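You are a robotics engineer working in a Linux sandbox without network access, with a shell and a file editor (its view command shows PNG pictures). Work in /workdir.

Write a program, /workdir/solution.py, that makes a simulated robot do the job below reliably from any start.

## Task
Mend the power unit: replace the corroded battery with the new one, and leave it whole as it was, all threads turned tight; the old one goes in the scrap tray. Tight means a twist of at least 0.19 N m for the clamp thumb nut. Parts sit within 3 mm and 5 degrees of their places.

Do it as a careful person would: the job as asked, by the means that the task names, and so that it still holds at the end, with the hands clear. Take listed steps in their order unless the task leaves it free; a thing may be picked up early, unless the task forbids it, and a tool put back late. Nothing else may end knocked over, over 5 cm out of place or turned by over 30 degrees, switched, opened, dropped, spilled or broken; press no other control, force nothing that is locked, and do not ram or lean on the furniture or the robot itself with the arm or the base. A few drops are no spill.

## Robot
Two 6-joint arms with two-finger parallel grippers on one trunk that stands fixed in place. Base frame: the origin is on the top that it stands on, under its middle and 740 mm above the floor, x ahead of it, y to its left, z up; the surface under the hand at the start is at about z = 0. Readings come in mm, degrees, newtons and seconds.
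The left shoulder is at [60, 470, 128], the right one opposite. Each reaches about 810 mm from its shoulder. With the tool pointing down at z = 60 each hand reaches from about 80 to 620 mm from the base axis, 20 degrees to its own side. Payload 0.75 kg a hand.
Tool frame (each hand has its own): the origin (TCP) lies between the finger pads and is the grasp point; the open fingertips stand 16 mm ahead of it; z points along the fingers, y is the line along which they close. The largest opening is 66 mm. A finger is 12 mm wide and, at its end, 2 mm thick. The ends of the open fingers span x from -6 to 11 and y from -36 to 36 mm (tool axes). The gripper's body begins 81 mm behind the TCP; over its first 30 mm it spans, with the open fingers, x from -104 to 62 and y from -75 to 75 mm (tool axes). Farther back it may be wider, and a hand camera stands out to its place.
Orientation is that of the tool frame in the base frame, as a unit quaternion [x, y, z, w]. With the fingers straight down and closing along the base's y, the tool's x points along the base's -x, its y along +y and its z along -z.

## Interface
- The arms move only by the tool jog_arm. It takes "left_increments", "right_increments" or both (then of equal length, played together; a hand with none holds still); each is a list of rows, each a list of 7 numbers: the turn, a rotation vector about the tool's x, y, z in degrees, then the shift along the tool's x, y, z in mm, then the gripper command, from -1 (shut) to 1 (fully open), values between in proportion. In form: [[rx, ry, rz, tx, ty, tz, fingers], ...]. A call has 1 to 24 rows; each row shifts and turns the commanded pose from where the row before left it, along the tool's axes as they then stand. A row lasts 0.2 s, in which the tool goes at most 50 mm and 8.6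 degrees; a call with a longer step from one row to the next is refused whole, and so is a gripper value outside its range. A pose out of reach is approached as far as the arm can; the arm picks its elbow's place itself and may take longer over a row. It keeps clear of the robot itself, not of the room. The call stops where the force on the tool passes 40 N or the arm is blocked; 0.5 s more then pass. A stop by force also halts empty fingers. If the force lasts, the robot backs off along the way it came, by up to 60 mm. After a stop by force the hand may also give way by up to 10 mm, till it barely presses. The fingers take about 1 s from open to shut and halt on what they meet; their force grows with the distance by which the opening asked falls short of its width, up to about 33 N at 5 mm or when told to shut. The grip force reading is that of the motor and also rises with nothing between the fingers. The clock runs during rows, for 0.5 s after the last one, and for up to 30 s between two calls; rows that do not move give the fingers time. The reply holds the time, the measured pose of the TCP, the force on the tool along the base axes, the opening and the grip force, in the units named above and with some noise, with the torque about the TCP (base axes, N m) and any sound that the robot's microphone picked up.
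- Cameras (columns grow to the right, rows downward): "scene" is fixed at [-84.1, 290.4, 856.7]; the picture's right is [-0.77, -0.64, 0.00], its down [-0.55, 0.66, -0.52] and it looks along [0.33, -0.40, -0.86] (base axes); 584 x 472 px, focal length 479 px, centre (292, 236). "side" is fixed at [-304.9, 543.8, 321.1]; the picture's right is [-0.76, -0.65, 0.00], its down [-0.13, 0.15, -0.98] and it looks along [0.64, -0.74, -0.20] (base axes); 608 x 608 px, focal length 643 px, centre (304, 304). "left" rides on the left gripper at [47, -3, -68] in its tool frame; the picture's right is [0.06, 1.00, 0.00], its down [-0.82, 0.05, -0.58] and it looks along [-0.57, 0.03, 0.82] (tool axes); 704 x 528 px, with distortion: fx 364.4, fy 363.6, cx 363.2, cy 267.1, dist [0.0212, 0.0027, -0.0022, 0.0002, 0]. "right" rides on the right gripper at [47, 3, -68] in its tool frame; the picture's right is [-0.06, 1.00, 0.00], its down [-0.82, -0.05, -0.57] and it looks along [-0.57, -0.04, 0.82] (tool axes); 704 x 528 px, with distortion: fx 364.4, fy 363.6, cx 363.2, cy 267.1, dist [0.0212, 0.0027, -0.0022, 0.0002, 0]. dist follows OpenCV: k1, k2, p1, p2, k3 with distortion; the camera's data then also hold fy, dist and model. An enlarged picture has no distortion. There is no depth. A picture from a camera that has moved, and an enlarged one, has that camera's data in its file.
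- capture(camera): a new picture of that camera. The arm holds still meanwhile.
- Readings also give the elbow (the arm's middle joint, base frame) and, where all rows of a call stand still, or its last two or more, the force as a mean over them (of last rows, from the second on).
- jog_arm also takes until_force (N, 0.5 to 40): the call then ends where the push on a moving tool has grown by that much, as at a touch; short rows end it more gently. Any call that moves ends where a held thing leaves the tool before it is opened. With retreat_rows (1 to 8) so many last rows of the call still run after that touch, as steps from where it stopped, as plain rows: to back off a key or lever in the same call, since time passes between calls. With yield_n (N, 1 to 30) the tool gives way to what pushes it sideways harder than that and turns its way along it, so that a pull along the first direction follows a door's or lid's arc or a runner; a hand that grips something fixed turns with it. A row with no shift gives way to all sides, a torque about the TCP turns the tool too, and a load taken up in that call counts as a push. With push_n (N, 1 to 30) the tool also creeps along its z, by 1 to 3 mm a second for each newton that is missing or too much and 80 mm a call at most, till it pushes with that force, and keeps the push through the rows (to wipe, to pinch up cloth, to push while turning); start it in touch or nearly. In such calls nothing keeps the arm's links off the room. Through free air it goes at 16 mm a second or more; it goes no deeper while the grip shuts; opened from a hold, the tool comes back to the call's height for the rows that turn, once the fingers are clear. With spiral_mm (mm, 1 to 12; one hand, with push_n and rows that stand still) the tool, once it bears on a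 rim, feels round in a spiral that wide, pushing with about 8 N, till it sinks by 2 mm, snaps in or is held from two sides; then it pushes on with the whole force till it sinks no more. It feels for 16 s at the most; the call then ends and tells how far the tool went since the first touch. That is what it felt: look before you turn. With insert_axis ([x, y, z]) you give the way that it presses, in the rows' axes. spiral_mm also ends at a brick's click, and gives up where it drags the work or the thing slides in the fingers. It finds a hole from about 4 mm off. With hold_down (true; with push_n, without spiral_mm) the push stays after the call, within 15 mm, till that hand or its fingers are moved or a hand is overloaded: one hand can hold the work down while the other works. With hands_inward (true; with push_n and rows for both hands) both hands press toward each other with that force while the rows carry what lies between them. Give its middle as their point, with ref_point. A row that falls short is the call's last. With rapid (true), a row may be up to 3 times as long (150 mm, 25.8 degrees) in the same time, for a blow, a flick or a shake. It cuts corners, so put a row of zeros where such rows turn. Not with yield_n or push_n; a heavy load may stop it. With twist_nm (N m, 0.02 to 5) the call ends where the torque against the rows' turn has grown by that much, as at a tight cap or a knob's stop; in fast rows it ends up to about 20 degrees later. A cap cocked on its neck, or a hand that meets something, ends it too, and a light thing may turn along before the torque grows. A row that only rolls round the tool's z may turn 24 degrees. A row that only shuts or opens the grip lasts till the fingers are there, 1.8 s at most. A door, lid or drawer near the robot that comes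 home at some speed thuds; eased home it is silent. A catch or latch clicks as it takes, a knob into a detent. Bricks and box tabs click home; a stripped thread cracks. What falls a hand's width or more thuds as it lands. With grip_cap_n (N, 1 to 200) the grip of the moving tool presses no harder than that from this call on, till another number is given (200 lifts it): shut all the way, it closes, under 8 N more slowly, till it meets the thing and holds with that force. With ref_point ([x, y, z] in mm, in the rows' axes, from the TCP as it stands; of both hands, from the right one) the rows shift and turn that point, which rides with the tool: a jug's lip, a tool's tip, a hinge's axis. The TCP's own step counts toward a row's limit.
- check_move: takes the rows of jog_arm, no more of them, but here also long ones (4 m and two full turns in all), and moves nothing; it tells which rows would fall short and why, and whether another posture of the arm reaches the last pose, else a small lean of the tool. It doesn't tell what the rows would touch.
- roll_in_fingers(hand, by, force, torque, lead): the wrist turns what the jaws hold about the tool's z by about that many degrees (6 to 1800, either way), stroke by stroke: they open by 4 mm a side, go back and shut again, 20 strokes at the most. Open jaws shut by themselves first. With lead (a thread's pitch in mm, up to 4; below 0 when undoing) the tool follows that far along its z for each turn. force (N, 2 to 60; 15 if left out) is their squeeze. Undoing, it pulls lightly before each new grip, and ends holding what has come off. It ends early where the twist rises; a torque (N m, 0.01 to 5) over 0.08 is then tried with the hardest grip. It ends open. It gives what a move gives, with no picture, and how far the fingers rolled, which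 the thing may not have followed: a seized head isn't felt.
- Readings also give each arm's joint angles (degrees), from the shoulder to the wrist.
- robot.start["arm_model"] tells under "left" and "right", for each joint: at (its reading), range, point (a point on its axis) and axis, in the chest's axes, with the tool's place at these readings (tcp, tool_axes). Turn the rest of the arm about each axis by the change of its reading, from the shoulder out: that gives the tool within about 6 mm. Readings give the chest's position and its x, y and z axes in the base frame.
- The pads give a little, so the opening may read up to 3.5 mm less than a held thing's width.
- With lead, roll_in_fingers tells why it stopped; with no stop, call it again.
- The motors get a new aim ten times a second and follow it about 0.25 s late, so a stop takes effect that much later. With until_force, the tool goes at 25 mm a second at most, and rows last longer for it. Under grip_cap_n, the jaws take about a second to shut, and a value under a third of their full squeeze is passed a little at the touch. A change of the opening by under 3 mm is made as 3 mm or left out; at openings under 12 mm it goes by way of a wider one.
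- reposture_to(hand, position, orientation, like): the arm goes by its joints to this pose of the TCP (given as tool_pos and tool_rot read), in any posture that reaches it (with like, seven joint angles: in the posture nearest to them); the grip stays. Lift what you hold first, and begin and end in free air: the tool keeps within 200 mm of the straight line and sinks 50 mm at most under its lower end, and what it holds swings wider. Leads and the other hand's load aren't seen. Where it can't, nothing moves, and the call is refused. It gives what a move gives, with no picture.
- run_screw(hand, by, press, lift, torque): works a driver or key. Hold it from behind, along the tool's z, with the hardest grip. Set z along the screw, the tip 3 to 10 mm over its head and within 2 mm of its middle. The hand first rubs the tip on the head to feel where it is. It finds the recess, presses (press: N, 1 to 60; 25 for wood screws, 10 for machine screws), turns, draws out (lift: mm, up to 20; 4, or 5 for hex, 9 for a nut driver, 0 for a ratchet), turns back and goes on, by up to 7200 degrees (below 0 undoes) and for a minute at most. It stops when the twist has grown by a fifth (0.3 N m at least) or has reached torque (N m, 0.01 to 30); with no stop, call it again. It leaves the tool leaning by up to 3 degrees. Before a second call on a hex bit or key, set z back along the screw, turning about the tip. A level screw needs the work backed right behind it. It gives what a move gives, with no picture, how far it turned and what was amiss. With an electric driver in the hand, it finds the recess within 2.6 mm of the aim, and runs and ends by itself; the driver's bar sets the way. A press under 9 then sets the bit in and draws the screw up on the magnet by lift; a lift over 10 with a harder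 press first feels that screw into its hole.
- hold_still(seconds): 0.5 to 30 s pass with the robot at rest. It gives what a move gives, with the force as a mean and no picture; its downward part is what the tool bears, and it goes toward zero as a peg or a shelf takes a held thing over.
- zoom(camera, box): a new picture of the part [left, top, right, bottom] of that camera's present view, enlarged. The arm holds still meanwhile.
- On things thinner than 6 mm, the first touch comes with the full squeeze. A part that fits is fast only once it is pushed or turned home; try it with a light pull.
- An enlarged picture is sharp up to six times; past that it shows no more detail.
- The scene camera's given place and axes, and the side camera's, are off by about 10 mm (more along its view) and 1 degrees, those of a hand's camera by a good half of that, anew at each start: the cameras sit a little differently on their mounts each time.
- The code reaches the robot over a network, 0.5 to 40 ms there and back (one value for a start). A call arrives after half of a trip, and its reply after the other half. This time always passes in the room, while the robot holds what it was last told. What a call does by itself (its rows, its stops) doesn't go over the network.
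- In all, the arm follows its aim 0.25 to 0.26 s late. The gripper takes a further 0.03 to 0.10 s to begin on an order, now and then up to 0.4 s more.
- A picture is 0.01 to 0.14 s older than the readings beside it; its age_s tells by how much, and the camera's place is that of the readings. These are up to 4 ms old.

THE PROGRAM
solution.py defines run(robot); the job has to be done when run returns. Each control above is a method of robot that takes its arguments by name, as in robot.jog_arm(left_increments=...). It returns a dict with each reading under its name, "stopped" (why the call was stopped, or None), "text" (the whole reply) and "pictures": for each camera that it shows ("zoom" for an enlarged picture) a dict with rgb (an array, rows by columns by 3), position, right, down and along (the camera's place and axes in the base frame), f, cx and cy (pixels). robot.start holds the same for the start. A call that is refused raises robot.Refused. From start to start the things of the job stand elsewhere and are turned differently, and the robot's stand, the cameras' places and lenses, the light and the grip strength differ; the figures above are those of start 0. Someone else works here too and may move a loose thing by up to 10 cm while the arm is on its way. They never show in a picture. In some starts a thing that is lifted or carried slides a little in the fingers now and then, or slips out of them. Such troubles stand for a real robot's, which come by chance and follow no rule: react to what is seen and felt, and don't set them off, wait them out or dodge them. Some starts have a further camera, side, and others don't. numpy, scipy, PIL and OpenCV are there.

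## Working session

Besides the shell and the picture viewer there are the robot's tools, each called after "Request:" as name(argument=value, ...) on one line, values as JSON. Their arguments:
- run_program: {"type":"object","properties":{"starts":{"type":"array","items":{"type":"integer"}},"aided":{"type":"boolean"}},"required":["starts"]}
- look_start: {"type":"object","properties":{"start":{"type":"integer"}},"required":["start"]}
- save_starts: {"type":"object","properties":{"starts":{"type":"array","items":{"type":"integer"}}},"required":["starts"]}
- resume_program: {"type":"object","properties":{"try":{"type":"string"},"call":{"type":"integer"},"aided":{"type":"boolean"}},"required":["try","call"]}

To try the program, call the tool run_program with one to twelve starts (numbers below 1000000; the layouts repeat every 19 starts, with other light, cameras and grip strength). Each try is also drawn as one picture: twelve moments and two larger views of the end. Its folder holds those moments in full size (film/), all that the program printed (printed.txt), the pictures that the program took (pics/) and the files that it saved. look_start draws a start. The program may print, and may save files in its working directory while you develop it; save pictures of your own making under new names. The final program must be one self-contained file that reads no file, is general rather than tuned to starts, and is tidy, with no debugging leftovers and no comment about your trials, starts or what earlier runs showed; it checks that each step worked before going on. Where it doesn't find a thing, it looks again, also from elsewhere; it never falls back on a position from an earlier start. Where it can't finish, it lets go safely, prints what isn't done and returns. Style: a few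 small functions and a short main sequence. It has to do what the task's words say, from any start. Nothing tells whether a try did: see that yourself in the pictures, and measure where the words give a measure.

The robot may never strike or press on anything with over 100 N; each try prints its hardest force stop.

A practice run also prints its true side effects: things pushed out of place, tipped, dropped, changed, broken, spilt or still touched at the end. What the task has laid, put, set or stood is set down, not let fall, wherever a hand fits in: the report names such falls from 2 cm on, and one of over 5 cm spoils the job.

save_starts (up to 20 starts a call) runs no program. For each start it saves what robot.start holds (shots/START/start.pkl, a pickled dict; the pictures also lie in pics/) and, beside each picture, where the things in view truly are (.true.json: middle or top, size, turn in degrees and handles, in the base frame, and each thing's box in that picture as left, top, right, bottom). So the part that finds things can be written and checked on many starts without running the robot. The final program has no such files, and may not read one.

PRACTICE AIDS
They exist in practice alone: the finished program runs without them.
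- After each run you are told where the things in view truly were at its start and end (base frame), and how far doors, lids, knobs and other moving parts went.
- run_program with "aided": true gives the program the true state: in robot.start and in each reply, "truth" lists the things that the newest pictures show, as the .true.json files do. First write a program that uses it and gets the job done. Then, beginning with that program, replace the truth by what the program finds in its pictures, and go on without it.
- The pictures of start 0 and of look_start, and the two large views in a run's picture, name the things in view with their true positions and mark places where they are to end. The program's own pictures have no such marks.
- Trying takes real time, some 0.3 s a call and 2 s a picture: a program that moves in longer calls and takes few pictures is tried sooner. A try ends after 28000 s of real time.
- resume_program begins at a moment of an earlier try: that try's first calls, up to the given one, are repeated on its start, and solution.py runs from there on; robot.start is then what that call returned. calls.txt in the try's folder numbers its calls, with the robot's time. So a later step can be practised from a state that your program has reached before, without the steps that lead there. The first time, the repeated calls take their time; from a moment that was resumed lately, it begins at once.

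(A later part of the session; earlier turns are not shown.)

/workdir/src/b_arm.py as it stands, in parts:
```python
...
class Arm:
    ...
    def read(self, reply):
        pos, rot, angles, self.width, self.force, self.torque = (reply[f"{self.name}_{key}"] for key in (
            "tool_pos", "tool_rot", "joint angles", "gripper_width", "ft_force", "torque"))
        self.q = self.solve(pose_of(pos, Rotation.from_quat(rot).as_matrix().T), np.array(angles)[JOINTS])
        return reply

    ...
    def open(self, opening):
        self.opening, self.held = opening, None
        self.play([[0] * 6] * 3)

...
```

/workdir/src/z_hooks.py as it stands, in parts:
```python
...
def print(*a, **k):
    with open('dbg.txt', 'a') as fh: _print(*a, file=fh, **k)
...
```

```bash
cd /workdir; cat src/b_arm.py
```

```text
# ---------------------------------------------------------------- the arms

JOINTS = [0, 1, 3, 4, 5, 6]                             # the model's third joint is fixed
LAG = np.array([0.2, 0.9, 0.45, 0.1, 0.2, 0.2])         # friction leaves each joint about this far behind
FINE = np.array([0.04, 0.1, 0.06, 0.08, 0.08, 0.2])     # smaller steps are not worth making
SHOULDER = np.eye(6)[1]
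WRIST, STRETCH, REACH = 200, 590, 568                   # wrist to TCP; shoulder to wrist; to work
OVER_ALL = 95                                           # clears everything on the unit


class Arm:
    """Poses are true ones: the joint readings 'q' with the calibrated 'offset' added."""

    def __init__(self, robot, name):
        self.robot, self.name = robot, name
        model, chest = robot.start["arm_model"][name], np.array(robot.start["chest position"])
        self.points, self.axes, self.zero, self.limits = (
            np.array(model[key])[JOINTS] for key in ("point", "axis", "at", "range"))
        self.points += chest
        self.shoulder, self.home = self.points[1], pose_of(chest + model["tcp"], model["tool_axes"])
        self.sense = np.sign(self.axes[5] @ self.home[:3, 2])
        self.offset, self.opening, self.held, self.views = np.zeros(6), 66, None, []
        self.read(robot.start)
        self.aim, self.sag, self.lag, self.went = self.q, np.zeros(6), LAG, np.zeros(6)
        self.given_mount = inv(self.pose) @ camera_pose(robot.start["pictures"][name])
        self.mount = self.rough_mount = self.given_mount

    def chain(self, q):
        """The tool's pose at these joint angles, and its rates of change with them."""
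        T, axes, points = pose(), [], []
        for point, axis, angle in zip(self.points, self.axes, q - self.zero):
            axes.append(T[:3, :3] @ axis)
            points.append(apply(T, point))
            turn = pose(turn=axis * angle)
            turn[:3, 3] = point - apply(turn, point)
            T = T @ turn
        T = T @ self.home
        return T, np.hstack([np.radians(np.cross(axes, T[:3, 3] - points)), axes]).T

    def solve(self, goal, q):
        for _ in range(40):
            T, rates = self.chain(q)
            step = np.linalg.lstsq(rates, gap(T, goal), rcond=None)[0]
            q = q + step / max(1, abs(step).max() / 15)
            if abs(step).max() < 0.01:
                break
        return (q + 180) % 360 - 180

    def joints_for(self, goal):
        """The readings at a pose; the tool leans outward if it can't get there otherwise."""
        outward = goal[:3, 3] - self.shoulder
        lean, T = pose(turn=np.cross(outward, (0, 0, 1)) / norm(outward[:2])), goal.copy()
        for _ in range(60):
            if norm(outward - WRIST * T[:3, 2]) > STRETCH:
                T[:3, :3] = lean[:3, :3] @ T[:3, :3]
        q = self.solve(T, self.q + self.offset) - self.offset
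        return np.clip(q, self.limits[:, 0] + 2, self.limits[:, 1] - 2)

    def distance(self, T):
        return norm(T[:2, 3] - self.shoulder[:2])

    @property
    def pose(self):
        return self.chain(self.q + self.offset)[0]

    def read(self, reply):
        pos, rot, angles, self.width, self.force, self.torque = (reply[f"{self.name}_{key}"] for key in (
            "tool_pos", "tool_rot", "joint angles", "gripper_width", "ft_force", "torque"))
        self.q = self.solve(pose_of(pos, Rotation.from_quat(rot).as_matrix().T), np.array(angles)[JOINTS])
        return reply

    def picture(self):
        data = self.robot.capture(camera=self.name)["pictures"][self.name]
        self.q = self.solve(camera_pose(data) @ inv(self.given_mount), self.q)
        return Picture(data, self.pose @ self.mount, [(gripper(self.width)[1:], self.pose)])

    def jog(self, aims, wait=0):
        """Lead the joints' aim through these angles, then wait for so many rows."""
        at, rows = self.chain(self.aim)[0], []
        pace = 1.3 if self.held and self.held.width > 40 else 2.8       # a hurried shoulder stalls
        for aim in aims:
            goal, lift = self.chain(aim)[0], self.aim[1] - aim[1]
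            step, self.aim = gap(pose(), inv(at) @ goal), aim
            for left in range(int(max(norm(step[:3]) / 45, norm(step[3:]) / 8, lift / pace)) + 1, 0, -1):
                step = gap(pose(), inv(at) @ goal) / left
                rows.append([*step[3:].round(3).tolist(), *step[:3].round(2).tolist()])
                at = at @ pose(rows[-1][3:], rows[-1][:3])
        return self.play(rows + [[0] * 6] * wait)

    def play(self, rows, **options):
        rows, heard = [[*row, float(self.opening / 33 - 1)] for row in rows], ""
        for first in range(0, len(rows), 24):
            reply = self.read(self.robot.jog_arm(**{self.name + "_increments": rows[first:first + 24]},
                                                 **options))
            heard += reply["text"]
            if reply["stopped"]:
                self.aim = self.q
                raise Trouble(reply["stopped"])
        return heard

    def ease(self):
        """Aim where the joints are, so that they neither push nor creep on."""
        self.jog([self.q - self.sag])

    def move(self, goal, step=30, touching=False):
        """Go in a straight line, each joint aimed ahead by as much as friction holds it back."""
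        start, way = self.pose[:3, 3], self.joints_for(goal) - self.q
        count, path = int(max(norm(goal[:3, 3] - start) / step, abs(way).max() / 7)) + 1, [self.q]
        for part in np.arange(1, count + 1) / count:
            T = self.chain(self.q + self.offset + part * way)[0]
            T[:3, 3] = start + part * (goal[:3, 3] - start)
            path.append(self.joints_for(T))
        going = np.sign(np.diff(path, axis=0)) * (abs(way) > FINE)
        heard = self.jog(path[1:] - self.sag + going * self.lag, wait=1 if touching else 3)
        if not touching:
            self.learn(going[-1], self.q - path[-1])
        return heard

    def learn(self, going, miss):
        """Put a miss down to sag or, in a joint that has turned back, to friction as well."""
        turned = going * self.went < 0
        self.sag = np.clip(self.sag + miss * abs(going) * np.where(turned, 0.5, 0.8), -2.5, 2.5)
        self.lag = np.clip(self.lag - 0.2 * miss * going * turned, LAG / 3, LAG * 2)
        self.went = np.where(going, going, self.went)

    def settle(self, goal, within=0.5):
        """Move and correct, till the tool is within so many mm sideways and as many degrees."""
        for _ in range(12):
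            if norm(gap(self.pose, goal) * (1, 1, 0.4, 0.7, 0.7, 0.7)) < within:
                break
            self.move(goal, step=10)
            if self.force[2] > 14:
                raise Trouble("something is in the tool's way")
        self.ease()

    def hover(self, goal, height):
        """The pose above a goal from which the shoulder alone leads down to it."""
        return self.chain(self.joints_for(goal) + self.offset - SHOULDER * np.degrees(height / self.distance(goal)))[0]

    def dip(self, depth):
        """Sink by the shoulder alone, which keeps the tool best on its line; whether it touched."""
        level, angle = self.pose[2, 3] - depth, np.degrees(depth / self.distance(self.pose))
        self.jog([self.aim + SHOULDER * (self.lag + angle * part) for part in (0.5, 1)], wait=3)
        return self.pose[2, 3] > level + 2

    def feel_around(self):
        """Press down and search in a spiral for the way in."""
        self.ease()
        with suppress(Trouble):
            self.play([[0] * 6] * 3, push_n=8, spiral_mm=3)
        with suppress(Trouble):         # only a stop tells where the search has left the aim
            self.play([[0, 0, 0, 0, 0, 1.5]] * 12, until_force=2)

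    def travel(self, goal):
        """Go up, across and down, so that the fingers and what they hold clear the unit."""
        level = OVER_ALL + (self.held.grip if self.held else 16)
        if norm(gap(self.pose, goal)[[0, 1, 5]]) > 15:
            if self.pose[2, 3] < level - 5:
                self.move(raised(self.pose, level - self.pose[2, 3]), step=20)
            if goal[2, 3] < level:
                self.move(raised(goal, level - goal[2, 3]))
        self.move(goal, step=20 if goal[2, 3] < level else 30)

    def lower(self, goal, force):
        """Sink toward a pose and on past it, till something pushes back this hard or snaps in."""
        going = np.sign(self.joints_for(raised(goal, -5)) - self.joints_for(goal))
        for height in np.arange(self.pose[2, 3] - goal[2, 3] - 1, -12 - force, -2):
            heard = self.jog([self.joints_for(raised(goal, height)) - self.sag + going * self.lag])
            if self.force[2] > force or "snap" in heard:
                return heard
        raise Trouble("nothing was felt under the tool")

    def twist(self, angle, **options):
        """Roll the wrist alone to this angle, counted clockwise from its middle."""
        turn = angle - self.sense * self.aim[5]
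        count = int(abs(turn) / 22) + 1
        step = round(float(turn) / count, 2)
        self.aim = self.aim + (0, 0, 0, 0, 0, self.sense * step * count)
        self.play([[0, 0, step, 0, 0, 0]] * count, **options)

    def gives(self):
        """Whether what the fingers hold follows a light pull."""
        self.ease()
        start, aim = self.pose[2, 3], self.aim
        for angle in np.arange(0.5, 3, 0.25):
            self.jog([aim - SHOULDER * angle], wait=1)
            if self.force[2] < -8 or self.pose[2, 3] > start + 3:
                break
        self.ease()
        return self.pose[2, 3] > start + 3

    def open(self, opening):
        self.opening, self.held = opening, None
        self.play([[0] * 6] * 3)

    def rest(self):
        goal = down((260, self.shoulder[1], 250), 0)
        if norm(gap(self.pose, goal)) > 40:
            self.travel(goal)


def calibrate(arms, unit):
    """Find the joint offsets and camera mounts under which all views agree on the unit's pose."""
    def misfit(x):
        unit.put(pose((*x[:2], 0), (0, 0, x[2])))
        errors = []
        for arm, own in zip(arms, x[3:].reshape(-1, 12)):
            arm.offset, arm.mount = own[:6], pose(own[6:9], own[9:]) @ arm.rough_mount
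            errors += [own / (4, 2, 2, 4, 4, 4, 3, 1, 1, 0.7, 0.7, 0.3)]
            errors += [gap(arm.chain(q + arm.offset)[0] @ arm.mount @ seen, unit.pose)
                       / (0.7, 0.7, 0.7, 0.25, 0.25, 0.25) for q, seen in arm.views]
        return np.concatenate(errors)

    start = np.r_[gap(pose(), unit.pose)[[0, 1, 5]], np.zeros(12 * len(arms))]
    plain = least_squares(misfit, start, max_nfev=15).x
    misfit(least_squares(misfit, plain, loss="soft_l1", max_nfev=15).x)


def mount_camera(arm):
    """Find where the hand's camera sits, from the outline of the fingers in its picture."""
    picture = Picture(arm.robot.capture(camera=arm.name)["pictures"][arm.name], arm.mount)
    doubt, fingers = (6, 4, 7, 0.4, 0.4, 0.4), [(gripper(arm.width)[1:], pose())]
    tool, share = fit_edges(picture, fingers, pose(), [], doubt, 0)
    arm.mount = arm.rough_mount = inv(tool) @ arm.mount
```

```bash
cd /workdir; cat src/c_job.py
```

```text
# ---------------------------------------------------------------- the work place

# How far off a thing may be, along and about its own axes.
SPOTTED, NEARLY, JUST_SEEN = (9, 9, 20, 4, 4, 4), (5, 5, 3, 1.2, 1.2, 3), (2, 2, 1.5, 0.7, 0.7, 1)
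IN_FINGERS = (1, 2.5, 2.5, 3, 1, 1)
SWING, PITCH, THREAD = 165, 1.0, 6      # the wrist's turn to either side; mm a turn; mm in all
SNUG, TIGHT = 0.2, 0.33                 # N m, as the wrist reads them, its friction included


class Bench:
    """The arms, and what is known of the things before them."""

    def __init__(self, robot):
        self.robot, self.arms = robot, [Arm(robot, "right"), Arm(robot, "left")]
        self.unit, self.tray = Thing("power unit", UNIT, 60), Thing("scrap tray", TRAY, 30)
        self.old = Thing("old battery", battery(GREY), 48, 43, (0, 0, 7), 12)
        self.new = Thing("new battery", battery(GREEN), 48, 43, (0, 0, 7), 12)
        self.bar = Thing("clamp bar", BAR, 19, 18, (0, 0, 59), 18)
        self.nuts = [Thing("thumb nut", NUT, 20, 24, (0, y, 69), 8) for y in STUDS]
        self.connector = Thing("connector", CONNECTOR, 29, 14, (28.6, 0, 59), 7)
        self.things = [self.unit, self.tray, self.old, self.new, self.bar, *self.nuts, self.connector]
        self.suspect = None
        for part in (self.old, self.bar, *self.nuts, self.connector):
            part.carrier, part.place = self.unit, part.seat

    def bodies(self, thing):
        """A thing and the parts on it, in its own frame."""
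        return [(thing.solids, pose())] + [(t.solids, t.place) for t in self.things if t.carrier is thing]

    def besides(self, thing):
        """All else that has been found."""
        return [(t.solids, t.pose) for t in self.things
                if t is not thing and t.carrier is not thing and t.place is not None]

    def use(self, arm):
        for other in self.arms:
            if other is not arm:
                other.rest()
        return arm

    def nearest(self, T):
        return min(self.arms, key=lambda arm: arm.distance(T))

    def look(self, picture, thing, doubt):
        """Bring a thing's pose up to date from a picture."""
        if thing.solids is NUT:
            T, share = fit_rings(picture, thing.pose, round(3 * max(doubt[:2])))
        else:
            T, share = fit_edges(picture, self.bodies(thing), thing.pose, self.besides(thing),
                                 doubt, thing.grip)
        if thing.solids is NUT and thing.carrier and (share < 0.25 or norm(gap(thing.pose, T)[:3]) < 2):
            return
        if share < 0.4 and not (thing.solids is NUT and thing.carrier):
            raise Trouble(f"the {thing.name} is not where it was thought to be")
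        thing.put(T, thing.carrier)

    def hunches(self, thing):
        """Places to look for a thing: where it was, where a fixed camera sees it, then everywhere."""
        if thing.place is not None:
            yield from thing.pose[:2, 3] + grid((0, -90, 90), [0])
        self.use(None)
        for camera in ("scene", "side"):
            if camera in self.robot.start["pictures"]:
                picture = Picture(self.robot.capture(camera=camera)["pictures"][camera])
                yield spot(picture, self.bodies(thing), (280, 0), (240, 560))[0][:2, 3]
        yield from grid((250, 120, 380), (-100, 150, -350, 350))

    def find(self, thing):
        """Search the table for a thing; gives the arm that saw it and that arm's picture."""
        for middle in self.hunches(thing):
            above = down((*middle, 285), 0) @ pose((30, 0, 0))
            arm = self.use(next((a for a in self.arms if a.held), self.nearest(above)))
            above[:2, 3] += (arm.shoulder - above[:3, 3])[:2] * max(0, 1 - 430 / arm.distance(above))
            arm.travel(above)
            picture = arm.picture()
            T, score = spot(picture, self.bodies(thing), middle, (140, 140))
            if score > 0.55:
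                thing.put(T)
                try:
                    self.look(picture, thing, NEARLY if arm.views else SPOTTED)
                    return arm, picture
                except Trouble as trouble:
                    print(trouble)
        raise Trouble(f"the {thing.name} can't be found")

    def survey(self):
        """Find the unit, calibrate both arms on it, then find the tray and the new battery."""
        self.use(None)
        for arm in self.arms:
            mount_camera(arm)
        self.add_view(*self.find(self.unit))
        for arm in sorted(self.arms, key=lambda arm: -len(arm.views)):
            side = np.sign(arm.shoulder[1])
            for height, yaw in ((210, 0), (150, 90), (140, 0), (150, -90), (160, -170)):
                T = self.unit.pose @ down((15, 20, height), side * yaw)
                T[:2, 3] += (arm.shoulder - T[:3, 3])[:2] * max(0, 1 - 510 / arm.distance(T))
                self.use(arm).travel(T)
                self.add_view(arm, arm.picture())
            if len(arm.views) < 3:
                raise Trouble(f"the {arm.name} arm could not be calibrated")
        self.find(self.tray)
        self.find(self.new)

    def add_view(self, arm, picture):
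        try:
            if not arm.views:
                self.unit.put(spot(picture, self.bodies(self.unit), self.unit.pose[:2, 3], (70, 70))[0])
            self.look(picture, self.unit, NEARLY if len(arm.views) > 1 else SPOTTED)
        except Trouble as trouble:
            return print(trouble)
        arm.views.append((arm.q, inv(picture.place) @ self.unit.pose))
        calibrate(self.arms, self.unit)

    def free_place(self, thing, arms):
        """The nearest pose on the table that these arms reach, with room for thing and gripper."""
        taken = np.vstack([apply(T, a + (b - a) * np.linspace(0, 1, int(norm(b - a) / 8) + 2)[:, None])
                           for solids, T in self.besides(thing) for solid in solids for a, b in solid.edges])
        needs = [(thing.solids, pose())] + [(gripper(thing.width + 20), grasp) for grasp in grasps(thing)]
        unit, spots = gap(pose(), self.unit.pose), grid(range(60, 400, 10), range(-500, 501, 10), [0])
        reach = [abs(norm(spots[:, :2] - arm.shoulder[:2], axis=1) - 375) - 175 for arm in arms]
        strain = np.max([*reach, 145 - norm(spots, axis=1), (spots[:, 0] - unit[0] - 40) / 3], 0).clip(0)
        spots, strain = spots[strain < 22], strain[strain < 22]
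        for point in spots[np.argsort(norm(spots - thing.pose[:3, 3], axis=1) + 50 * strain)]:
            if (norm(taken[:, :2] - point[:2], axis=1).min() > 20
                    and not any(covers(body, point) for body in self.besides(thing))):
                for T in (pose(point, (0, 0, unit[5] + yaw)) for yaw in (0, 90, -90)):
                    if all(solid.heights(apply(inv(T @ place), taken)).max(1).min() > 11
                           for solids, place in needs for solid in solids):
                        return T
        raise Trouble(f"there is no room for the {thing.name}")


def covers(body, point):
    solids, T = body
    return solids[0].heights(apply(inv(T), point + (0, 0, 2))).max() < 0


def grasps(thing):
    return [down((0, 0, thing.grip), yaw) for yaw in (90, -90)]


# ---------------------------------------------------------------- the steps

def reach_for(bench, arm, thing, destination):
    """Bring the open fingers around a thing, watching it on the way."""
    grasp = min(grasps(thing), key=lambda grasp: max(
        abs(arm.joints_for(T @ grasp)[5]) for T in (thing.pose, destination)))
    watched = thing.carrier or thing
    bench.use(arm).open(min(thing.width + 20, 66))
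    length = thing.solids[0].corners[:, 1].max()
    arm.travel(thing.pose @ grasp @ pose((length - 25, 0, -70)))
    bench.suspect = watched
    bench.look(arm.picture(), watched, NEARLY)
    arm.move(raised(thing.pose @ grasp, 42))
    arm.settle(raised(thing.pose @ grasp, 20 + thing.solids[0].corners[:, 2].max() - thing.grip + 8), 1)
    bench.look(arm.picture(), watched, JUST_SEEN)
    bench.suspect = None
    arm.settle(thing.pose @ grasp, 0.8)


def close_on(bench, arm, thing):
    arm.open(0)
    if abs(arm.width - thing.width) > 4:
        raise Trouble(f"the fingers missed the {thing.name}")
    held = gap(pose(), inv(thing.pose) @ arm.pose @ pose(turn=(0, 180, 0)))
    arm.held = thing
    thing.put(inv(pose((0, held[1] * (thing.solids is not NUT), held[2]), (0, 0, 90 * np.sign(held[5]))) @ pose(turn=(0, 180, 0))))
    thing.carrier = arm


def lift(bench, arm, thing, height):
    arm.move(raised(arm.pose, height), step=1.5, touching=True)
    arm.move(raised(arm.pose, 10), step=5)
    bench.look(arm.picture(), thing, IN_FINGERS)


def let_go(arm, thing, carrier=None):
    thing.put(thing.pose, carrier)
    arm.ease()
    arm.open(min(thing.width + 16, 66))
    arm.move(raised(arm.pose, 35), step=8)


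def easiest(arm, nut, destination):
    """A nut is round: count its turn in the fingers so that the wrist gets there most easily."""
    options = [pose(nut.place[:3, 3]) @ pose(turn=Rotation.from_matrix(grasp[:3, :3].T).as_rotvec(degrees=True))
               for grasp in grasps(nut)]
    return min(options, key=lambda T: abs(arm.joints_for(destination @ inv(T))[5]))


def set_down(bench, arm, thing, place):
    if thing.solids is NUT:
        thing.place = easiest(arm, thing, place)
    if thing is bench.old:
        arm.travel(raised(place, 90) @ inv(thing.place))
        bench.suspect = bench.tray
        bench.look(arm.picture(), bench.tray, NEARLY)
        bench.suspect = None
    arm.travel(raised(place, 14) @ inv(thing.place))
    bench.look(arm.picture(), thing, IN_FINGERS)
    arm.move(raised(place, 6) @ inv(thing.place), step=4)
    arm.lower(place @ inv(thing.place), 7)
    let_go(arm, thing)
    flat = gap(pose(), thing.pose)
    thing.put(pose((*flat[:2], place[2, 3]), (0, 0, flat[5])))


def regrip(arm, point, angle):
    """Let go of a nut, centre the fingers on this point, turn to this angle and grip again."""
    arm.open(44)
    arm.twist(angle)
    arm.settle(down(point, gap(pose(), arm.pose @ pose(turn=(0, 180, 0)))[5]), 1)
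    arm.open(0)
    if abs(arm.width - 24) > 4:
        raise Trouble("the fingers missed the thumb nut")


def unscrew(bench, arm, nut):
    """Undo a nut; the fingers keep hold of it once it is free."""
    for count in range(16):
        risen = min(count * 2 * SWING / 360 * PITCH, THREAD)
        regrip(arm, apply(nut.pose, (0, 0, nut.grip + 1 + risen)), SWING)
        arm.twist(-SWING)
        if risen > THREAD - 1.5 and arm.gives():
            nut.put(inv(down((0, 0, nut.grip), 0)))
            nut.carrier, arm.held = arm, nut
            return
    raise Trouble("the thumb nut does not come off")


def run_down(bench, arm, nut):
    """Turn a nut that has caught the thread down to a little above the bar."""
    nut.carrier, nut.place = bench.unit, nut.seat
    for _ in range(5):
        regrip(arm, apply(nut.pose, (0, 0, nut.grip + 1)), -SWING)
        arm.twist(SWING)
    arm.open(44)
    arm.move(raised(arm.pose, 25), step=8)


def tighten(bench, nut, torque):
    """Turn a nut on in small steps, till the wrist feels this torque."""
    arm = bench.nearest(nut.pose)
    reach_for(bench, arm, nut, nut.pose)
    point = apply(nut.pose, (0, 0, nut.grip + 1))
    for _ in range(8):
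        regrip(arm, point, -SWING)
        angle, felt = -SWING, 0
        while angle < SWING - 10 and felt < torque and norm(arm.pose[:2, 3] - point[:2]) < 2.8:
            angle += np.clip((TIGHT + 0.05 - felt) / 0.033, 3, 12)
            arm.twist(angle)
            felt = arm.torque[2]
        if felt >= torque:
            arm.twist(arm.sense * arm.q[5])
            arm.open(44)
            return arm.move(raised(arm.pose, 25), step=8)
    raise Trouble("the thumb nut does not get tight")


def take_out(bench, part, place=None):
    arm = bench.arms[0] if place is not None else bench.nearest(part.pose)
    place = bench.free_place(part, [arm]) if place is None else place
    reach_for(bench, arm, part, place)
    if part.solids is NUT:
        unscrew(bench, arm, part)
    else:
        close_on(bench, arm, part)
    lift(bench, arm, part, 22 if part is bench.connector else part.entry + 4)
    set_down(bench, arm, part, place)


def fetch(bench, part):
    """Have the other arm set a part down within reach of the arm that is to fit it."""
    seat = bench.unit.pose @ part.seat
    helper, arm = bench.nearest(part.pose), bench.nearest(seat)
    if arm.distance(part.pose) > REACH + 5:
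        if helper.distance(seat) < REACH - 45:
            return helper
        place = bench.free_place(part, bench.arms)
        reach_for(bench, helper, part, place)
        close_on(bench, helper, part)
        lift(bench, helper, part, 5)
        set_down(bench, helper, part, place)
    return arm


def pick_up(bench, part):
    arm = fetch(bench, part)
    reach_for(bench, arm, part, bench.unit.pose @ part.seat)
    if part.solids is NUT:
        angle = arm.sense * arm.aim[5]
        arm.twist(angle - 90 * np.sign(angle))
        arm.open(0)
        arm.open(40)
        arm.twist(angle)
    close_on(bench, arm, part)
    lift(bench, arm, part, 5)
    return arm


def line_up(bench, arm, part):
    """Hold a part just over its seat."""
    def entry():
        return bench.unit.pose @ raised(part.seat, part.entry) @ inv(part.place)

    if part.solids is NUT:
        part.place = easiest(arm, part, bench.unit.pose @ part.seat)
    arm.travel(raised(entry(), 25))
    picture = arm.picture()
    bench.look(picture, part, IN_FINGERS)
    bench.look(picture, bench.unit, NEARLY)
    arm.settle(arm.hover(entry(), 6), 1)
    bench.look(arm.picture(), bench.unit, JUST_SEEN)
    if part.solids is NUT:
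        before = part.pose
        arm.twist(-SWING)
        part.place = part.place @ pose(turn=(0, 0, gap(part.pose, before)[5]))
    arm.settle(arm.hover(entry(), 5))


def home(bench, arm, part):
    """Push a part that has found its way in down to its seat; whether it got there."""
    seat = bench.unit.pose @ part.seat
    if part.solids is NUT:
        arm.twist(SWING)
        return not arm.gives()
    goal = seat @ inv(part.place)
    heard = arm.lower(goal, 34 if part is bench.connector else 14)
    print("seated", gap(seat, part.pose))
    return gap(seat, part.pose)[2] < 2.5


def put_in(bench, part):
    arm = pick_up(bench, part)
    for attempt in range(6):
        line_up(bench, arm, part)
        touched = arm.dip(9)
        print("dipped", touched, gap(bench.unit.pose @ part.seat, part.pose))
        if touched and attempt:
            arm.feel_around()
            arm.dip(1)
        if home(bench, arm, part):
            break
        arm.move(raised(arm.pose, 20), step=5)
    else:
        raise Trouble(f"the {part.name} does not go in")
    if part.solids is NUT:
        return run_down(bench, arm, part)
    let_go(arm, part)
    picture = arm.picture()
    bench.look(picture, bench.unit, JUST_SEEN)
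    bench.look(picture, part, JUST_SEEN)
    print("checked", gap(bench.unit.pose @ part.seat, part.pose))
    part.carrier, part.place = bench.unit, part.seat


def persist(bench, step):
    for attempt in range(3):
        try:
            return step()
        except Trouble as trouble:
            print("trouble:", trouble)
            if not bench.suspect:
                raise
            bench.find(bench.suspect)
            bench.suspect = None
    raise Trouble("gave up")


def steps(bench):
    return [("survey", bench.survey), ("fetch", lambda: fetch(bench, bench.new)),
            ("conn", lambda: take_out(bench, bench.connector)),
            ("nut0", lambda: take_out(bench, bench.nuts[0])), ("nut1", lambda: take_out(bench, bench.nuts[1])),
            ("bar", lambda: take_out(bench, bench.bar)),
            ("old", lambda: take_out(bench, bench.old, raised(bench.tray.pose, 4))),
            ("NEW", lambda: put_in(bench, bench.new)), ("BAR", lambda: put_in(bench, bench.bar)),
            ("NUT1", lambda: put_in(bench, bench.nuts[1])), ("NUT0", lambda: put_in(bench, bench.nuts[0])),
            ("T0", lambda: tighten(bench, bench.nuts[0], SNUG)), ("T1", lambda: tighten(bench, bench.nuts[1], TIGHT)),
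            ("T2", lambda: tighten(bench, bench.nuts[0], TIGHT)), ("T3", lambda: tighten(bench, bench.nuts[1], TIGHT)),
            ("CONN", lambda: put_in(bench, bench.connector)), ("rest", lambda: bench.use(None))]
```

```bash
cd /workdir; cat src/z_hooks.py; cat tools/mk.sh; cat tools/lg.py; ls tools; ls runs | tail -20
```

```text
# ================================================================ DEV HOOKS
import pickle, os, time, traceback
np.set_printoptions(precision=1, suppress=True, linewidth=200)
_print = print
def print(*a, **k):
    with open('dbg.txt', 'a') as fh: _print(*a, file=fh, **k)
DEV = dict(n=0, calls=0, truth=[], t=0, last=None)
class Spy:
    def __init__(s, robot): s.r = robot; s.start = robot.start; s.Refused = robot.Refused
    def __getattr__(s, k):
        f = getattr(s.r, k)
        def call(**kw):
            r = f(**kw); DEV['calls'] += 1; DEV['t'] = r.get('time', DEV['t']); DEV['reply'] = r
            if r.get('truth'): DEV['truth'] = r['truth']
            if k != 'capture':
                with open('log.pkl', 'ab') as fh: pickle.dump((DEV['calls'], k, kw, {a: b for a, b in r.items() if a not in ('pictures', 'text')}), fh)
            extra = [l for l in r['text'].split('\n') if l and not l.startswith(('left', 'right', 'chest', 'time', 'picture', 'truth', 'stops so far'))] if k != 'capture' else []
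            if extra: print('    #%d' % DEV['calls'], k, kw.get('by', ''), [e[:230] for e in extra])
            return r
        return call
def truth(name):
    key = {'power unit': 'lock power', 'old battery': 'corroded', 'clamp bar': 'clamp bar'}.get(name, name)
    return ' '.join(f"{np.array(t['centre']).astype(int)}y{t['yaw']:.0f}t{t['tilt']}" for t in DEV['truth'] if key in t['name'] and 'centre' in t)
def overlay(picture, bodies, T, others, name):
    im = picture.image[:, :, ::-1].clip(0, 255).astype(np.uint8).copy()
    try:
        if bodies[0][0] is NUT:
            a = np.arange(24) * np.pi / 12; px = np.vstack([picture.pixels(T, np.c_[r * np.cos(a), r * np.sin(a), 12 + 0 * a]) for r in (3.3, 11.3)]); ok = px[:, 0] > 0
        else:
            P, px, N, st = outline(picture, bodies, T, others, 5); m, f = nearest_edges(picture, px, N, st, 2); ok = f & (abs(m) < 1)
        for p, o in zip(px, ok): cv2.circle(im, tuple(np.round(p * 8).astype(int).tolist()), 8, (0, 255, 0) if o else (0, 0, 255), -1, cv2.LINE_AA, 3)
    except Trouble: pass
    cv2.imwrite(name + '.jpg', im, [1, 88])
def wrap(name, after):
    f = globals()[name]
    def g(*a, **k):
        r = f(*a, **k); after(r, *a, **k); return r
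    globals()[name] = g
wrap('fit_edges', lambda r, *a: DEV.update(last=r)); wrap('fit_rings', lambda r, *a: DEV.update(last=r))
wrap('spot', lambda r, p, b, m, s: print('   spot', np.array(m), gap(pose(), r[0])[[0, 1, 5]], round(float(r[1]), 2)))
wrap('mount_camera', lambda r, arm: print('   mount', arm.name, round(DEV['last'][1], 2), arm.mount[:3, 3]))
def after_cal(r, arms, unit):
    if sum(len(a.views) for a in arms) > 10 or VERBOSE > 1:
        for a in arms: print('   cal', a.name, a.offset, gap(a.rough_mount, a.mount), 'res', np.array([norm(gap(a.chain(q + a.offset)[0] @ a.mount @ s, unit.pose)[:3]) for q, s in a.views]))
wrap('calibrate', after_cal)
_look = Bench.look
def look(s, picture, thing, doubt):
    DEV['n'] += 1; before = thing.pose; DEV['last'] = None; bodies, others = s.bodies(thing), s.besides(thing)
    try: return _look(s, picture, thing, doubt)
    finally:
        T, q = DEV['last'] or (before, -1)
        tag = 'L%03d' % DEV['n']; overlay(picture, bodies, T, others, tag)
        pickle.dump(dict(rgb=cv2.imencode('.png', picture.raw)[1], K=(picture.focal, picture.centre, picture.dist), place=picture.place, fingers=picture.fingers[0][1], width=picture.w, name=thing.name, guess=before, T=T, doubt=doubt,
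                         things=[(t.name, None if t.place is None else t.pose, t.carrier and t.carrier.name) for t in s.things]), open(tag + '.pkl', 'wb'))
        print(f'  {tag} #{DEV["calls"]} {thing.name[:9]:9s} q{q:.2f} d', gap(pose(), inv(before) @ T), 'at', gap(pose(), T), truth(thing.name))
Bench.look = look
_init = Picture.__init__
def pinit(s, data, *a): _init(s, data, *a); s.raw = data['rgb']
Picture.__init__ = pinit
_picture = Arm.picture
def picture(s):
    p = _picture(s); p.w = s.width; return p
Arm.picture = picture
_settle = Arm.settle
def settle(s, goal, *a):
    n = DEV['calls']; _settle(s, goal, *a); DEV['calls'] - n > 6 and print('   settle', s.name, DEV['calls'] - n, gap(goal, s.pose), s.sag, s.lag)
Arm.settle = settle
_lower = Arm.lower
def lower(s, goal, *a):
    try: return _lower(s, goal, *a)
    finally: print('   lower', gap(goal, s.pose), 'F', DEV['reply'].get(s.name + '_ft_force'))
Arm.lower = lower
def nuts(): return [(t['yaw'], t['foot_top_z'][0]) for t in DEV['truth'] if 'nut' in t['name']], [(t['foot_top_z'], t['tilt']) for t in DEV['truth'] if 'bar' in t['name']]
_twist = Arm.twist
def twist(s, angle, **k):
    a = s.sense * s.aim[5]; _twist(s, angle, **k)
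    if s.width < 28 and (abs(a - angle) > 100 or abs(s.torque[2]) > 0.11): print('    tw #%d %.0f' % (DEV['calls'], angle), s.pose[:3, 3], s.width, s.torque[2], *nuts())
Arm.twist = twist
_gives = Arm.gives
def gives(s):
    r = _gives(s); print('   gives', r, s.force); return r
Arm.gives = gives
wrap('close_on', lambda r, b, arm, t: print('   closed', arm.name, arm.width, gap(pose(), t.place)))
_fp = Bench.free_place
def fp(s, thing, arms):
    t = time.process_time(); T = _fp(s, thing, arms); print('   place', thing.name, gap(s.unit.pose, T)[[0, 1, 5]], round(time.process_time() - t, 1), 's'); return T
Bench.free_place = fp
def save(bench, name):
    ref = lambda c: None if c is None else ('a', bench.arms.index(c)) if c in bench.arms else ('t', bench.things.index(c))
    pickle.dump(dict(arms=[{k: v for k, v in a.__dict__.items() if k not in ('robot', 'held')} for a in bench.arms], held=[ref(a.held) for a in bench.arms],
                     things=[(t.place, ref(t.carrier), {k: v for k, v in t.__dict__.items() if k in ('turns', 'tight')}) for t in bench.things], calls=DEV['calls']), open(f'st_{name}.pkl', 'wb'))
def restore(robot, f):
    d = pickle.load(open(f, 'rb')); start = robot.start; robot.start = pickle.load(open('/workdir/shots/0/start.pkl', 'rb')); bench = Bench(robot)
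    ref = lambda c: None if c is None else (bench.arms if c[0] == 'a' else bench.things)[c[1]]
    for a, v, h in zip(bench.arms, d['arms'], d['held']): a.__dict__.update(v); a.held = ref(h); a.read(start)
    for t, (p, c, e) in zip(bench.things, d['things']): t.place, t.carrier = p, ref(c); t.__dict__.update(e)
    DEV['calls'] = d['calls']; return bench
def run(robot):
    robot = Spy(robot); bench = restore(robot, '/workdir/runs/%s/st_%s.pkl' % RESUME) if RESUME else Bench(robot)
    if 'experiment' in globals(): return experiment(bench)
    todo = steps(bench); names = [n for n, f in todo]
    try:
        for name, step in todo[names.index(RESUME[1]) if RESUME else 0:names.index(LAST) + 1 if LAST else None]:
            print(f'== {name} call {DEV["calls"]} t {DEV["t"]} cpu {time.process_time():.0f}'); save(bench, name); persist(bench, step)
    except Trouble as e:
        _print('TROUBLE', e, DEV['calls']); print('TROUBLE', e, 'call', DEV['calls']); print(''.join(traceback.format_tb(e.__traceback__)[1:5])); save(bench, 'trouble')
    print('== end call', DEV['calls']); save(bench, 'end')
#!/bin/bash
# mk.sh 'RESUME' 'LAST' [experiment file]
cd /workdir/src; { cat a_base.py b_arm.py c_job.py; echo; echo "RESUME=${1:-None}; LAST=${2:-None}; VERBOSE=${V:-1}"; cat z_hooks.py; [ -n "$3" ] && cat $3; } > ../solution.py; python3 -m py_compile ../solution.py && echo built
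import sys, pickle, numpy as np
def load(f):
    out = []
    with open(f, 'rb') as fh:
        while True:
            try: out.append(pickle.load(fh))
            except EOFError: return out
run, a, b = sys.argv[1], int(sys.argv[2]), int(sys.argv[3]); key = sys.argv[4] if len(sys.argv) > 4 else 'zzz'
for n, k, kw, r in load(f'/workdir/runs/{run}/log.pkl'):
    if a <= n <= b:
        h = 'left' if 'left_increments' in kw or kw.get('hand') == 'left' else 'right'
        rows = kw.get(h + '_increments', [[0]*7])
        print(n, k[:3], h[0], r.get('time'), len(rows), np.round(np.sum(rows, 0)[:6], 1).tolist(), round(rows[-1][6], 2), '->', r[h + '_tool_pos'], 'w', r[h + '_gripper_width'], r[h + '_grasp_force'], 'F', r[h + '_ft_force'], 'T', r[h+'_torque'][2], (r['stopped'] or '')[:60], [(t['centre'], t['tilt']) for t in r.get('truth', []) if key in t['name']])
lg.py
mk.sh
mont.py
nz.py
nz3.py
plan.py
056_start2
057_start0
057_start1
057_start2
057_start3
057_start4
057_start5
058_start1
059_start1
059_start10
059_start11
059_start12
059_start15
059_start16
059_start2
059_start3
059_start4
059_start6
059_start7
059_start8
```

```bash
cd /workdir; ls runs/059_start7 | grep -v '^L' | head -40; ls runs/059_start7/film; grep -c . runs/059_start7/dbg.txt; grep '^==' runs/059_start7/dbg.txt; cat runs/059_start7/printed.txt | head; cat tools/plan.py; cat tools/mont.py
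```

```text
calls.txt
dbg.txt
film
film.png
log.pkl
pics
printed.txt
solution.py
st_BAR.pkl
st_CONN.pkl
st_NEW.pkl
st_NUT0.pkl
st_NUT1.pkl
st_T0.pkl
st_T1.pkl
st_T2.pkl
st_T3.pkl
st_bar.pkl
st_conn.pkl
st_end.pkl
st_fetch.pkl
st_nut0.pkl
st_nut1.pkl
st_old.pkl
st_rest.pkl
st_survey.pkl
00_0s.png
01_36s.png
02_79s.png
03_130s.png
04_184s.png
05_258s.png
06_361s.png
07_497s.png
08_649s.png
09_800s.png
10_934s.png
11_1084s.png
212
== survey call 0 t 0 cpu 1
== fetch call 38 t 83.1 cpu 15
== conn call 72 t 133.7 cpu 16
== nut0 call 101 t 179.0 cpu 17
== nut1 call 180 t 308.1 cpu 19
== bar call 266 t 445.5 cpu 20
== old call 292 t 481.6 cpu 21
== NEW call 323 t 525.5 cpu 23
== BAR call 361 t 578.7 cpu 26
== NUT1 call 401 t 624.8 cpu 28
== NUT0 call 480 t 750.8 cpu 29
== T0 call 546 t 862.6 cpu 31
== T1 call 588 t 907.3 cpu 31
== T2 call 633 t 953.0 cpu 33
== T3 call 654 t 979.0 cpu 33
== CONN call 673 t 1005.0 cpu 34
== rest call 734 t 1077.8 cpu 37
== end call 736
import sys, pickle, json, numpy as np
src=''.join(open(f'/workdir/src/{n}').read() for n in ('a_base.py','b_arm.py','c_job.py')); exec(src)
class R: start=pickle.load(open('/workdir/shots/0/start.pkl','rb'))
np.set_printoptions(precision=0, suppress=True, linewidth=200)
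rng=np.random.default_rng(0)
for ux in (163,213,263):
  for uy in (-180,-130,-80,-30,20):
    bad=0; out=None
    for k in range(6):
        b=Bench(R); o=rng.uniform(-15,15,2); b.unit.put(pose((ux+o[0],uy+o[1],0),(0,0,rng.uniform(-2,2)))); b.tray.put(b.unit.pose@pose((38,-260,0))); b.new.put(pose((330,200,0)))
        try:
            res=[]
            if b.arms[1].distance(b.unit.pose)>REACH-45: b.new.put(b.free_place(b.new,b.arms)); res.append(gap(pose(),b.new.pose)[[0,1,5]])
            for p in (b.connector,*b.nuts,b.bar): p.put(b.free_place(p,[b.nearest(p.pose)])); res.append(gap(pose(),p.pose)[[0,1,5]])
            out=res
        except Trouble as e: bad+=1; print('  ',e,o)
    print(ux,uy,'bad',bad,*(out or []))
import sys,cv2,numpy as np
out=sys.argv[1]; n=int(sys.argv[2]); fs=sys.argv[3:]
import os
if os.path.exists(out): os.remove(out)
sc=float(os.environ.get('SC','1'))
ims=[]
for f in fs:
    im=cv2.imread(f)
    if sc!=1: im=cv2.resize(im,None,fx=sc,fy=sc,interpolation=cv2.INTER_AREA if sc<1 else cv2.INTER_CUBIC)
    cv2.putText(im,os.path.basename(f)[:-4],(4,14),0,0.5,(0,255,255),1)
    ims.append(im)
H=max(i.shape[0] for i in ims);W=max(i.shape[1] for i in ims)
ims=[cv2.copyMakeBorder(i,0,H-i.shape[0],0,W-i.shape[1],0) for i in ims]
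while len(ims)%n: ims.append(ims[0]*0)
cv2.imwrite(out,np.vstack([np.hstack(ims[k:k+n]) for k in range(0,len(ims),n)]))
```

View /workdir/start0/pics/000_scene.png

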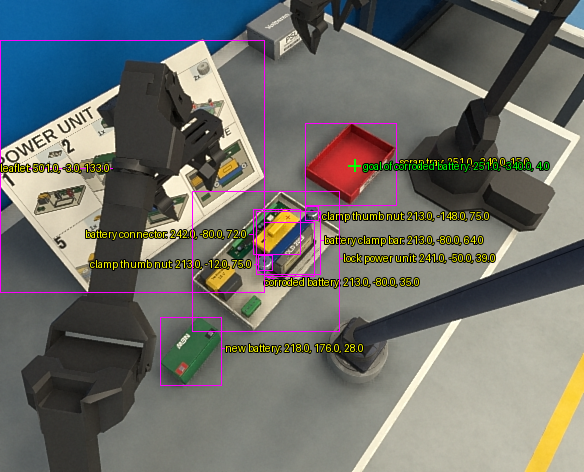

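```bash
cd /workdir; cat > tools/gv.py <<'E'
import sys, pickle, glob, numpy as np, re
def load(f):
    out = []
    with open(f, 'rb') as fh:
        while True:
            try: out.append(pickle.load(fh))
            except EOFError: return out
for d in sorted(sum([glob.glob(f'/workdir/runs/{p}*') for p in sys.argv[1:]], [])):
    try: L = load(d + '/log.pkl')
    except Exception: continue
    res = re.findall(r'gives (\w+)', open(d + '/dbg.txt').read()) if glob.glob(d + '/dbg.txt') else []
    out = []; i = 0
    while i < len(L) - 3:
        n, k, kw, r = L[i]; h = 'left' if 'left_increments' in kw else 'right'; rows = np.array(kw.get(h + '_increments', [[0]*7]))
        if rows[-1][6] == -1 and abs(rows[:, 2].sum()) > 300:
            kw2 = L[i+1][2].get(h + '_increments', [[0]*7]); kw3 = L[i+2][2].get(h + '_increments', [[0]*7])
            if kw2[-1][6] == -1 and len(kw3) == 2 and kw3[-1][6] == -1:
                z0 = L[i+1][3][h + '_tool_pos'][2]; s = ''; j = i + 2
                while len(L[j][2].get(h + '_increments', [])) == 2:
                    s += ' %.1f/%.0f' % (L[j][3][h + '_tool_pos'][2] - z0, L[j][3][h + '_ft_force'][2]); j += 1
                out.append(f'#{n}{h[0]}' + s + ' e%.1f' % (L[j][3][h + '_tool_pos'][2] - z0))
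        i += 1
    print(d[-12:], ' | '.join(f'{a} {b[0]}' for a, b in zip(out, res + ['?'] * 20)))
E
python3 tools/gv.py 057 059
```

```text
s/057_start0 #148r 0.0/-4 -0.1/-3 -0.1/-8 -0.1/-5 -0.1/-9 e-0.1 ? | #161r 0.1/-0 0.3/-1 0.7/-1 1.7/-2 3.6/-3 e4.0 ? | #225r 0.0/0 0.0/-4 0.0/-9 e0.0 ? | #236r 0.4/-1 0.6/-0 0.9/-1 1.0/-2 1.3/-1 3.3/-1 e3.4 ? | #430l 0.0/-7 0.0/-12 e0.0 ? | #501r 0.0/-6 0.0/-5 0.0/-8 0.0/-3 0.0/-11 e0.0 ?
s/057_start1 #150r 0.0/-1 0.0/-8 0.0/-1 0.0/-7 0.0/-3 0.1/-6 0.1/-12 e0.0 ? | #164r 0.0/2 0.1/-1 0.1/-2 0.2/-1 3.7/-1 e3.7 ? | #236r 0.0/-2 0.0/-7 0.0/-6 0.0/-13 e0.0 ? | #248r 0.1/0 0.2/-0 0.6/-0 0.9/-1 1.1/0 1.3/-1 3.7/-3 e3.9 ?
s/057_start2 
s/057_start3 #153r 0.0/-5 0.0/-8 e0.0 ? | #162r 0.1/-1 0.2/-3 0.5/-3 0.9/-3 4.7/-1 e4.9 ? | #231r -0.1/-3 -0.1/-5 -0.1/-8 -0.1/-2 -0.1/-11 e0.0 ? | #244r 0.0/0 0.0/0 0.3/-2 1.3/-0 1.5/-3 2.0/-3 3.9/-1 e4.2 ?
s/057_start4 #150r 0.1/-4 0.1/-8 0.1/-8 0.1/-13 e0.1 ? | #162r 0.1/-0 0.3/-2 0.4/-1 0.6/-2 1.1/-1 1.5/-2 6.1/-0 e6.1 ? | #234l 0.0/-4 0.0/-2 0.0/-6 0.0/-11 e0.0 ? | #246l 0.7/-2 1.0/-2 1.2/-2 1.7/-2 2.3/-2 3.2/-3 e3.4 ?
s/057_start5 #143r 0.0/-5 0.0/-8 e0.0 ? | #153r 0.1/0 0.2/0 0.4/-1 0.8/0 1.0/-2 4.2/-1 e4.2 ? | #228r 0.0/-5 0.0/1 0.1/-4 0.1/-8 e0.0 ? | #240r 0.8/-2 1.1/-1 1.3/-2 1.5/-2 1.9/-3 6.5/-0 e6.6 ? | #458l 0.0/-6 0.1/-11 e0.0 ? | #535r 0.1/-8 0.1/0 0.1/-8 e0.0 ?
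s/059_start1 #155r 0.0/-4 0.0/1 0.1/-8 e0.0 F | #166r 0.1/-2 0.3/1 0.5/-1 2.2/-2 4.5/-1 e4.5 T | #244r 0.1/-5 0.1/2 0.1/-8 e0.0 F | #254r 0.2/-2 0.1/-1 0.3/-2 0.6/-3 2.6/0 4.4/-1 e1.8 F
/059_start10 #134r 0.0/-5 0.0/-8 0.0/-6 0.1/-11 e0.1 F | #145r 0.1/-2 0.3/-3 0.4/-2 0.7/-3 3.4/-2 e3.6 T | #209r 0.0/-2 0.0/-6 0.0/-8 e0.0 F | #219r 0.1/0 0.3/-0 0.4/-1 0.5/-2 3.3/-0 e3.4 T
/059_start11 #143r 0.1/-5 0.1/-7 0.1/-8 0.1/-11 e0.1 F | #156r 0.1/-1 0.2/0 0.3/0 0.7/-1 1.7/-2 2.9/-2 e3.0 T | #227r 0.0/3 0.1/-6 0.1/-4 0.1/-5 0.1/-9 e0.0 F | #240r 0.0/0 0.1/-2 0.2/-0 0.9/-2 2.2/-2 3.3/-4 e3.3 T
/059_start12 #108r 0.1/-9 e0.0 F | #119r 0.2/-2 0.5/-2 0.7/-2 1.9/-3 3.9/-3 e4.0 T | #185l 0.0/0 0.0/1 0.0/-6 0.0/-4 0.0/-9 e0.0 F | #198l 0.0/-1 0.0/-0 0.1/-2 0.3/-2 3.7/-1 e3.8 T
/059_start15 #149r 0.0/-3 0.0/-4 0.0/-3 0.0/-6 0.1/-10 e0.1 F | #162r 0.2/-2 0.4/-2 0.7/-3 2.2/-2 2.5/-4 3.6/-2 e3.8 T | #233r -0.1/1 0.0/-3 0.0/-8 -0.1/-0 -0.1/-7 0.0/-12 e0.0 F | #246r 0.1/-1 0.1/0 0.3/-2 0.5/-2 1.4/-1 1.9/-2 5.6/-1 e5.4 T | #440r 0.0/-7 0.0/-4 0.0/-6 0.0/-13 e0.0 F
/059_start16 #117r 0.0/-7 0.0/-11 e0.0 F | #127r 0.2/-0 0.7/-1 1.0/1 1.2/-1 3.4/-1 e3.4 T | #194l 0.0/-5 0.0/1 0.0/-6 0.1/-2 0.1/-11 e0.0 F | #206l 0.2/-3 0.5/-3 1.0/-2 2.1/-4 4.1/-2 e4.1 T | #408l 0.0/-4 0.0/-1 0.0/-8 0.0/-3 0.1/-6 0.1/-5 0.2/-12 e0.0 F
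s/059_start2 #151r 0.1/-7 0.1/-7 0.2/-14 e0.1 F | #165r 0.2/-1 0.4/-1 0.7/-1 3.3/-1 e3.3 T | #233r 0.0/-8 0.0/-0 0.1/-6 0.1/-1 0.1/-10 e0.0 F | #246r 0.0/-2 0.1/0 0.2/-1 0.5/-2 2.1/-1 4.2/-2 e3.9 T
s/059_start3 #155r -0.1/0 0.0/-7 0.0/-4 0.0/-10 e0.0 F | #166r 0.2/-0 0.4/-1 0.8/-0 1.1/-1 2.4/-3 2.9/-4 5.5/-3 e5.7 T | #233r 0.0/-5 0.0/-10 e0.0 F | #243r 0.1/-1 0.2/-0 0.4/-1 0.6/-3 1.2/-2 2.7/-2 4.7/-4 e5.0 T
s/059_start4 #146r 0.1/-2 0.1/-5 0.1/1 0.1/-6 0.2/-5 0.2/-11 e0.1 F | #160r 0.1/0 0.3/-2 0.5/-1 0.6/-2 0.8/-1 1.1/-2 4.3/-2 e4.7 T | #234l 0.1/-2 0.1/0 0.1/-4 0.1/-3 0.1/-8 e0.1 F | #247l 0.2/-2 1.4/-2 1.8/0 2.1/-3 3.7/-1 e3.8 T
s/059_start6 #152r 0.0/-5 0.0/-8 0.0/-8 0.0/-10 e0.0 F | #165r 0.1/-2 0.2/-0 0.4/-1 1.8/-1 3.7/-2 e4.0 T | #232r -0.1/-2 -0.1/-8 e0.0 F | #242r 0.0/-0 0.1/0 0.3/-1 0.7/-0 1.4/-2 4.3/-3 e4.5 T
s/059_start7 #147r 0.0/-3 -0.1/-3 -0.1/-3 -0.1/-8 e0.0 F | #158r 0.0/1 0.0/-1 0.2/-2 1.0/-2 1.5/-2 4.3/-2 e4.5 T | #225r -0.1/-0 -0.1/-1 -0.1/-6 -0.2/-4 -0.2/-5 -0.2/-10 e0.0 F | #243r 1.0/-2 1.2/0 1.3/-2 1.5/-3 2.9/-1 4.0/-2 e4.2 T | #443r -0.1/-6 0.0/-9 e0.0 F | #512r 0.1/-10 e0.1 F
s/059_start8 #143r 0.1/-9 e0.1 F | #151r 0.6/-1 0.8/-1 1.1/-1 1.2/-1 1.7/-2 6.5/-1 e6.5 T | #223l 0.1/-9 e0.0 F | #232l 0.2/-2 0.0/-0 0.2/-1 2.7/-0 3.0/-1 e3.2 T
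```

```bash
cd /workdir; tail -12 runs/059_start3/dbg.txt | cut -c1-330; n=$(grep -o 'TROUBLE.*call [0-9]*' runs/059_start3/dbg.txt | grep -o '[0-9]*$'); python3 tools/lg.py 059_start3 $((n-4)) $n bar | cut -c1-260; cat tools/nz3.py | head -30
```

```text
    return step()
  File "solution.py", line 970, in <lambda>
    ("NEW", lambda: put_in(bench, bench.new)), ("BAR", lambda: put_in(bench, bench.bar)),
                                                               ~~~~~~^^^^^^^^^^^^^^^^^^
  File "solution.py", line 930, in put_in
    line_up(bench, arm, part)
    ~~~~~~~^^^^^^^^^^^^^^^^^^
  File "solution.py", line 902, in line_up
    arm.travel(raised(entry(), 25))
    ~~~~~~~~~~^^^^^^^^^^^^^^^^^^^^^

== end call 412
408 jog r 643.1 5 [0.5, -1.3, 0.0, -3.4, -1.8, -11.6] -1.0 -> [138.7, -203.4, 26.2] w 16.8 32.4 F [-1.4, 0.4, -3.3] T -0.02  [([133.0, -200.0, 12.0], 1)]
409 jog r 644.9 6 [0.3, -0.6, 0.1, -0.1, -0.6, -12.2] -1.0 -> [139.3, -202.0, 39.0] w 16.8 33.4 F [-0.1, -0.1, -3.8] T -0.01  [([133.0, -198.0, 25.0], 1)]
411 jog r 647.0 7 [0.2, -0.1, 0.4, 1.7, -1.4, -76.3] -1.0 -> [138.9, -203.6, 114.5] w 16.8 32.8 F [0.1, 0.0, -3.1] T 0.01  [([131.0, -199.0, 100.0], 1)]
412 jog r 649.3 8 [-1.6, 2.2, -0.0, -63.7, -131.9, 4.5] -1.0 -> [265.8, -131.9, 118.9] w 0.0 25.9 F [-0.5, -0.8, -0.5] T 0.01 stopped in row 8 (right hand): the held thing left the tool; [([201.0, -135.0, 9.0], 90)]
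import sys; sys.argv += ['0','0']
exec(open('/workdir/tools/lg.py').read().split('run, a, b')[0])
out=[]
for n, k, kw, r in load(f'/workdir/runs/{sys.argv[1]}/log.pkl'):
    t=[int(t['yaw']) for t in r.get('truth', []) if ('nut' in t['name'] and 60<t['foot_top_z'][0]<80)]
    h = 'left' if 'left_increments' in kw or kw.get('hand') == 'left' else 'right'
    rows = kw.get(h + '_increments', [[0]*7]); turn=np.sum(rows, 0)[2]
    if r[h+'_gripper_width']<25: out.append(f"{turn:+.0f}:{t}:{r[h+'_torque'][2]:.2f}/{r[h+'_gripper_width']}".replace(' ',''))
    elif out and out[-1]!='\n|': out.append('\n|')
print(' '.join(out))
```

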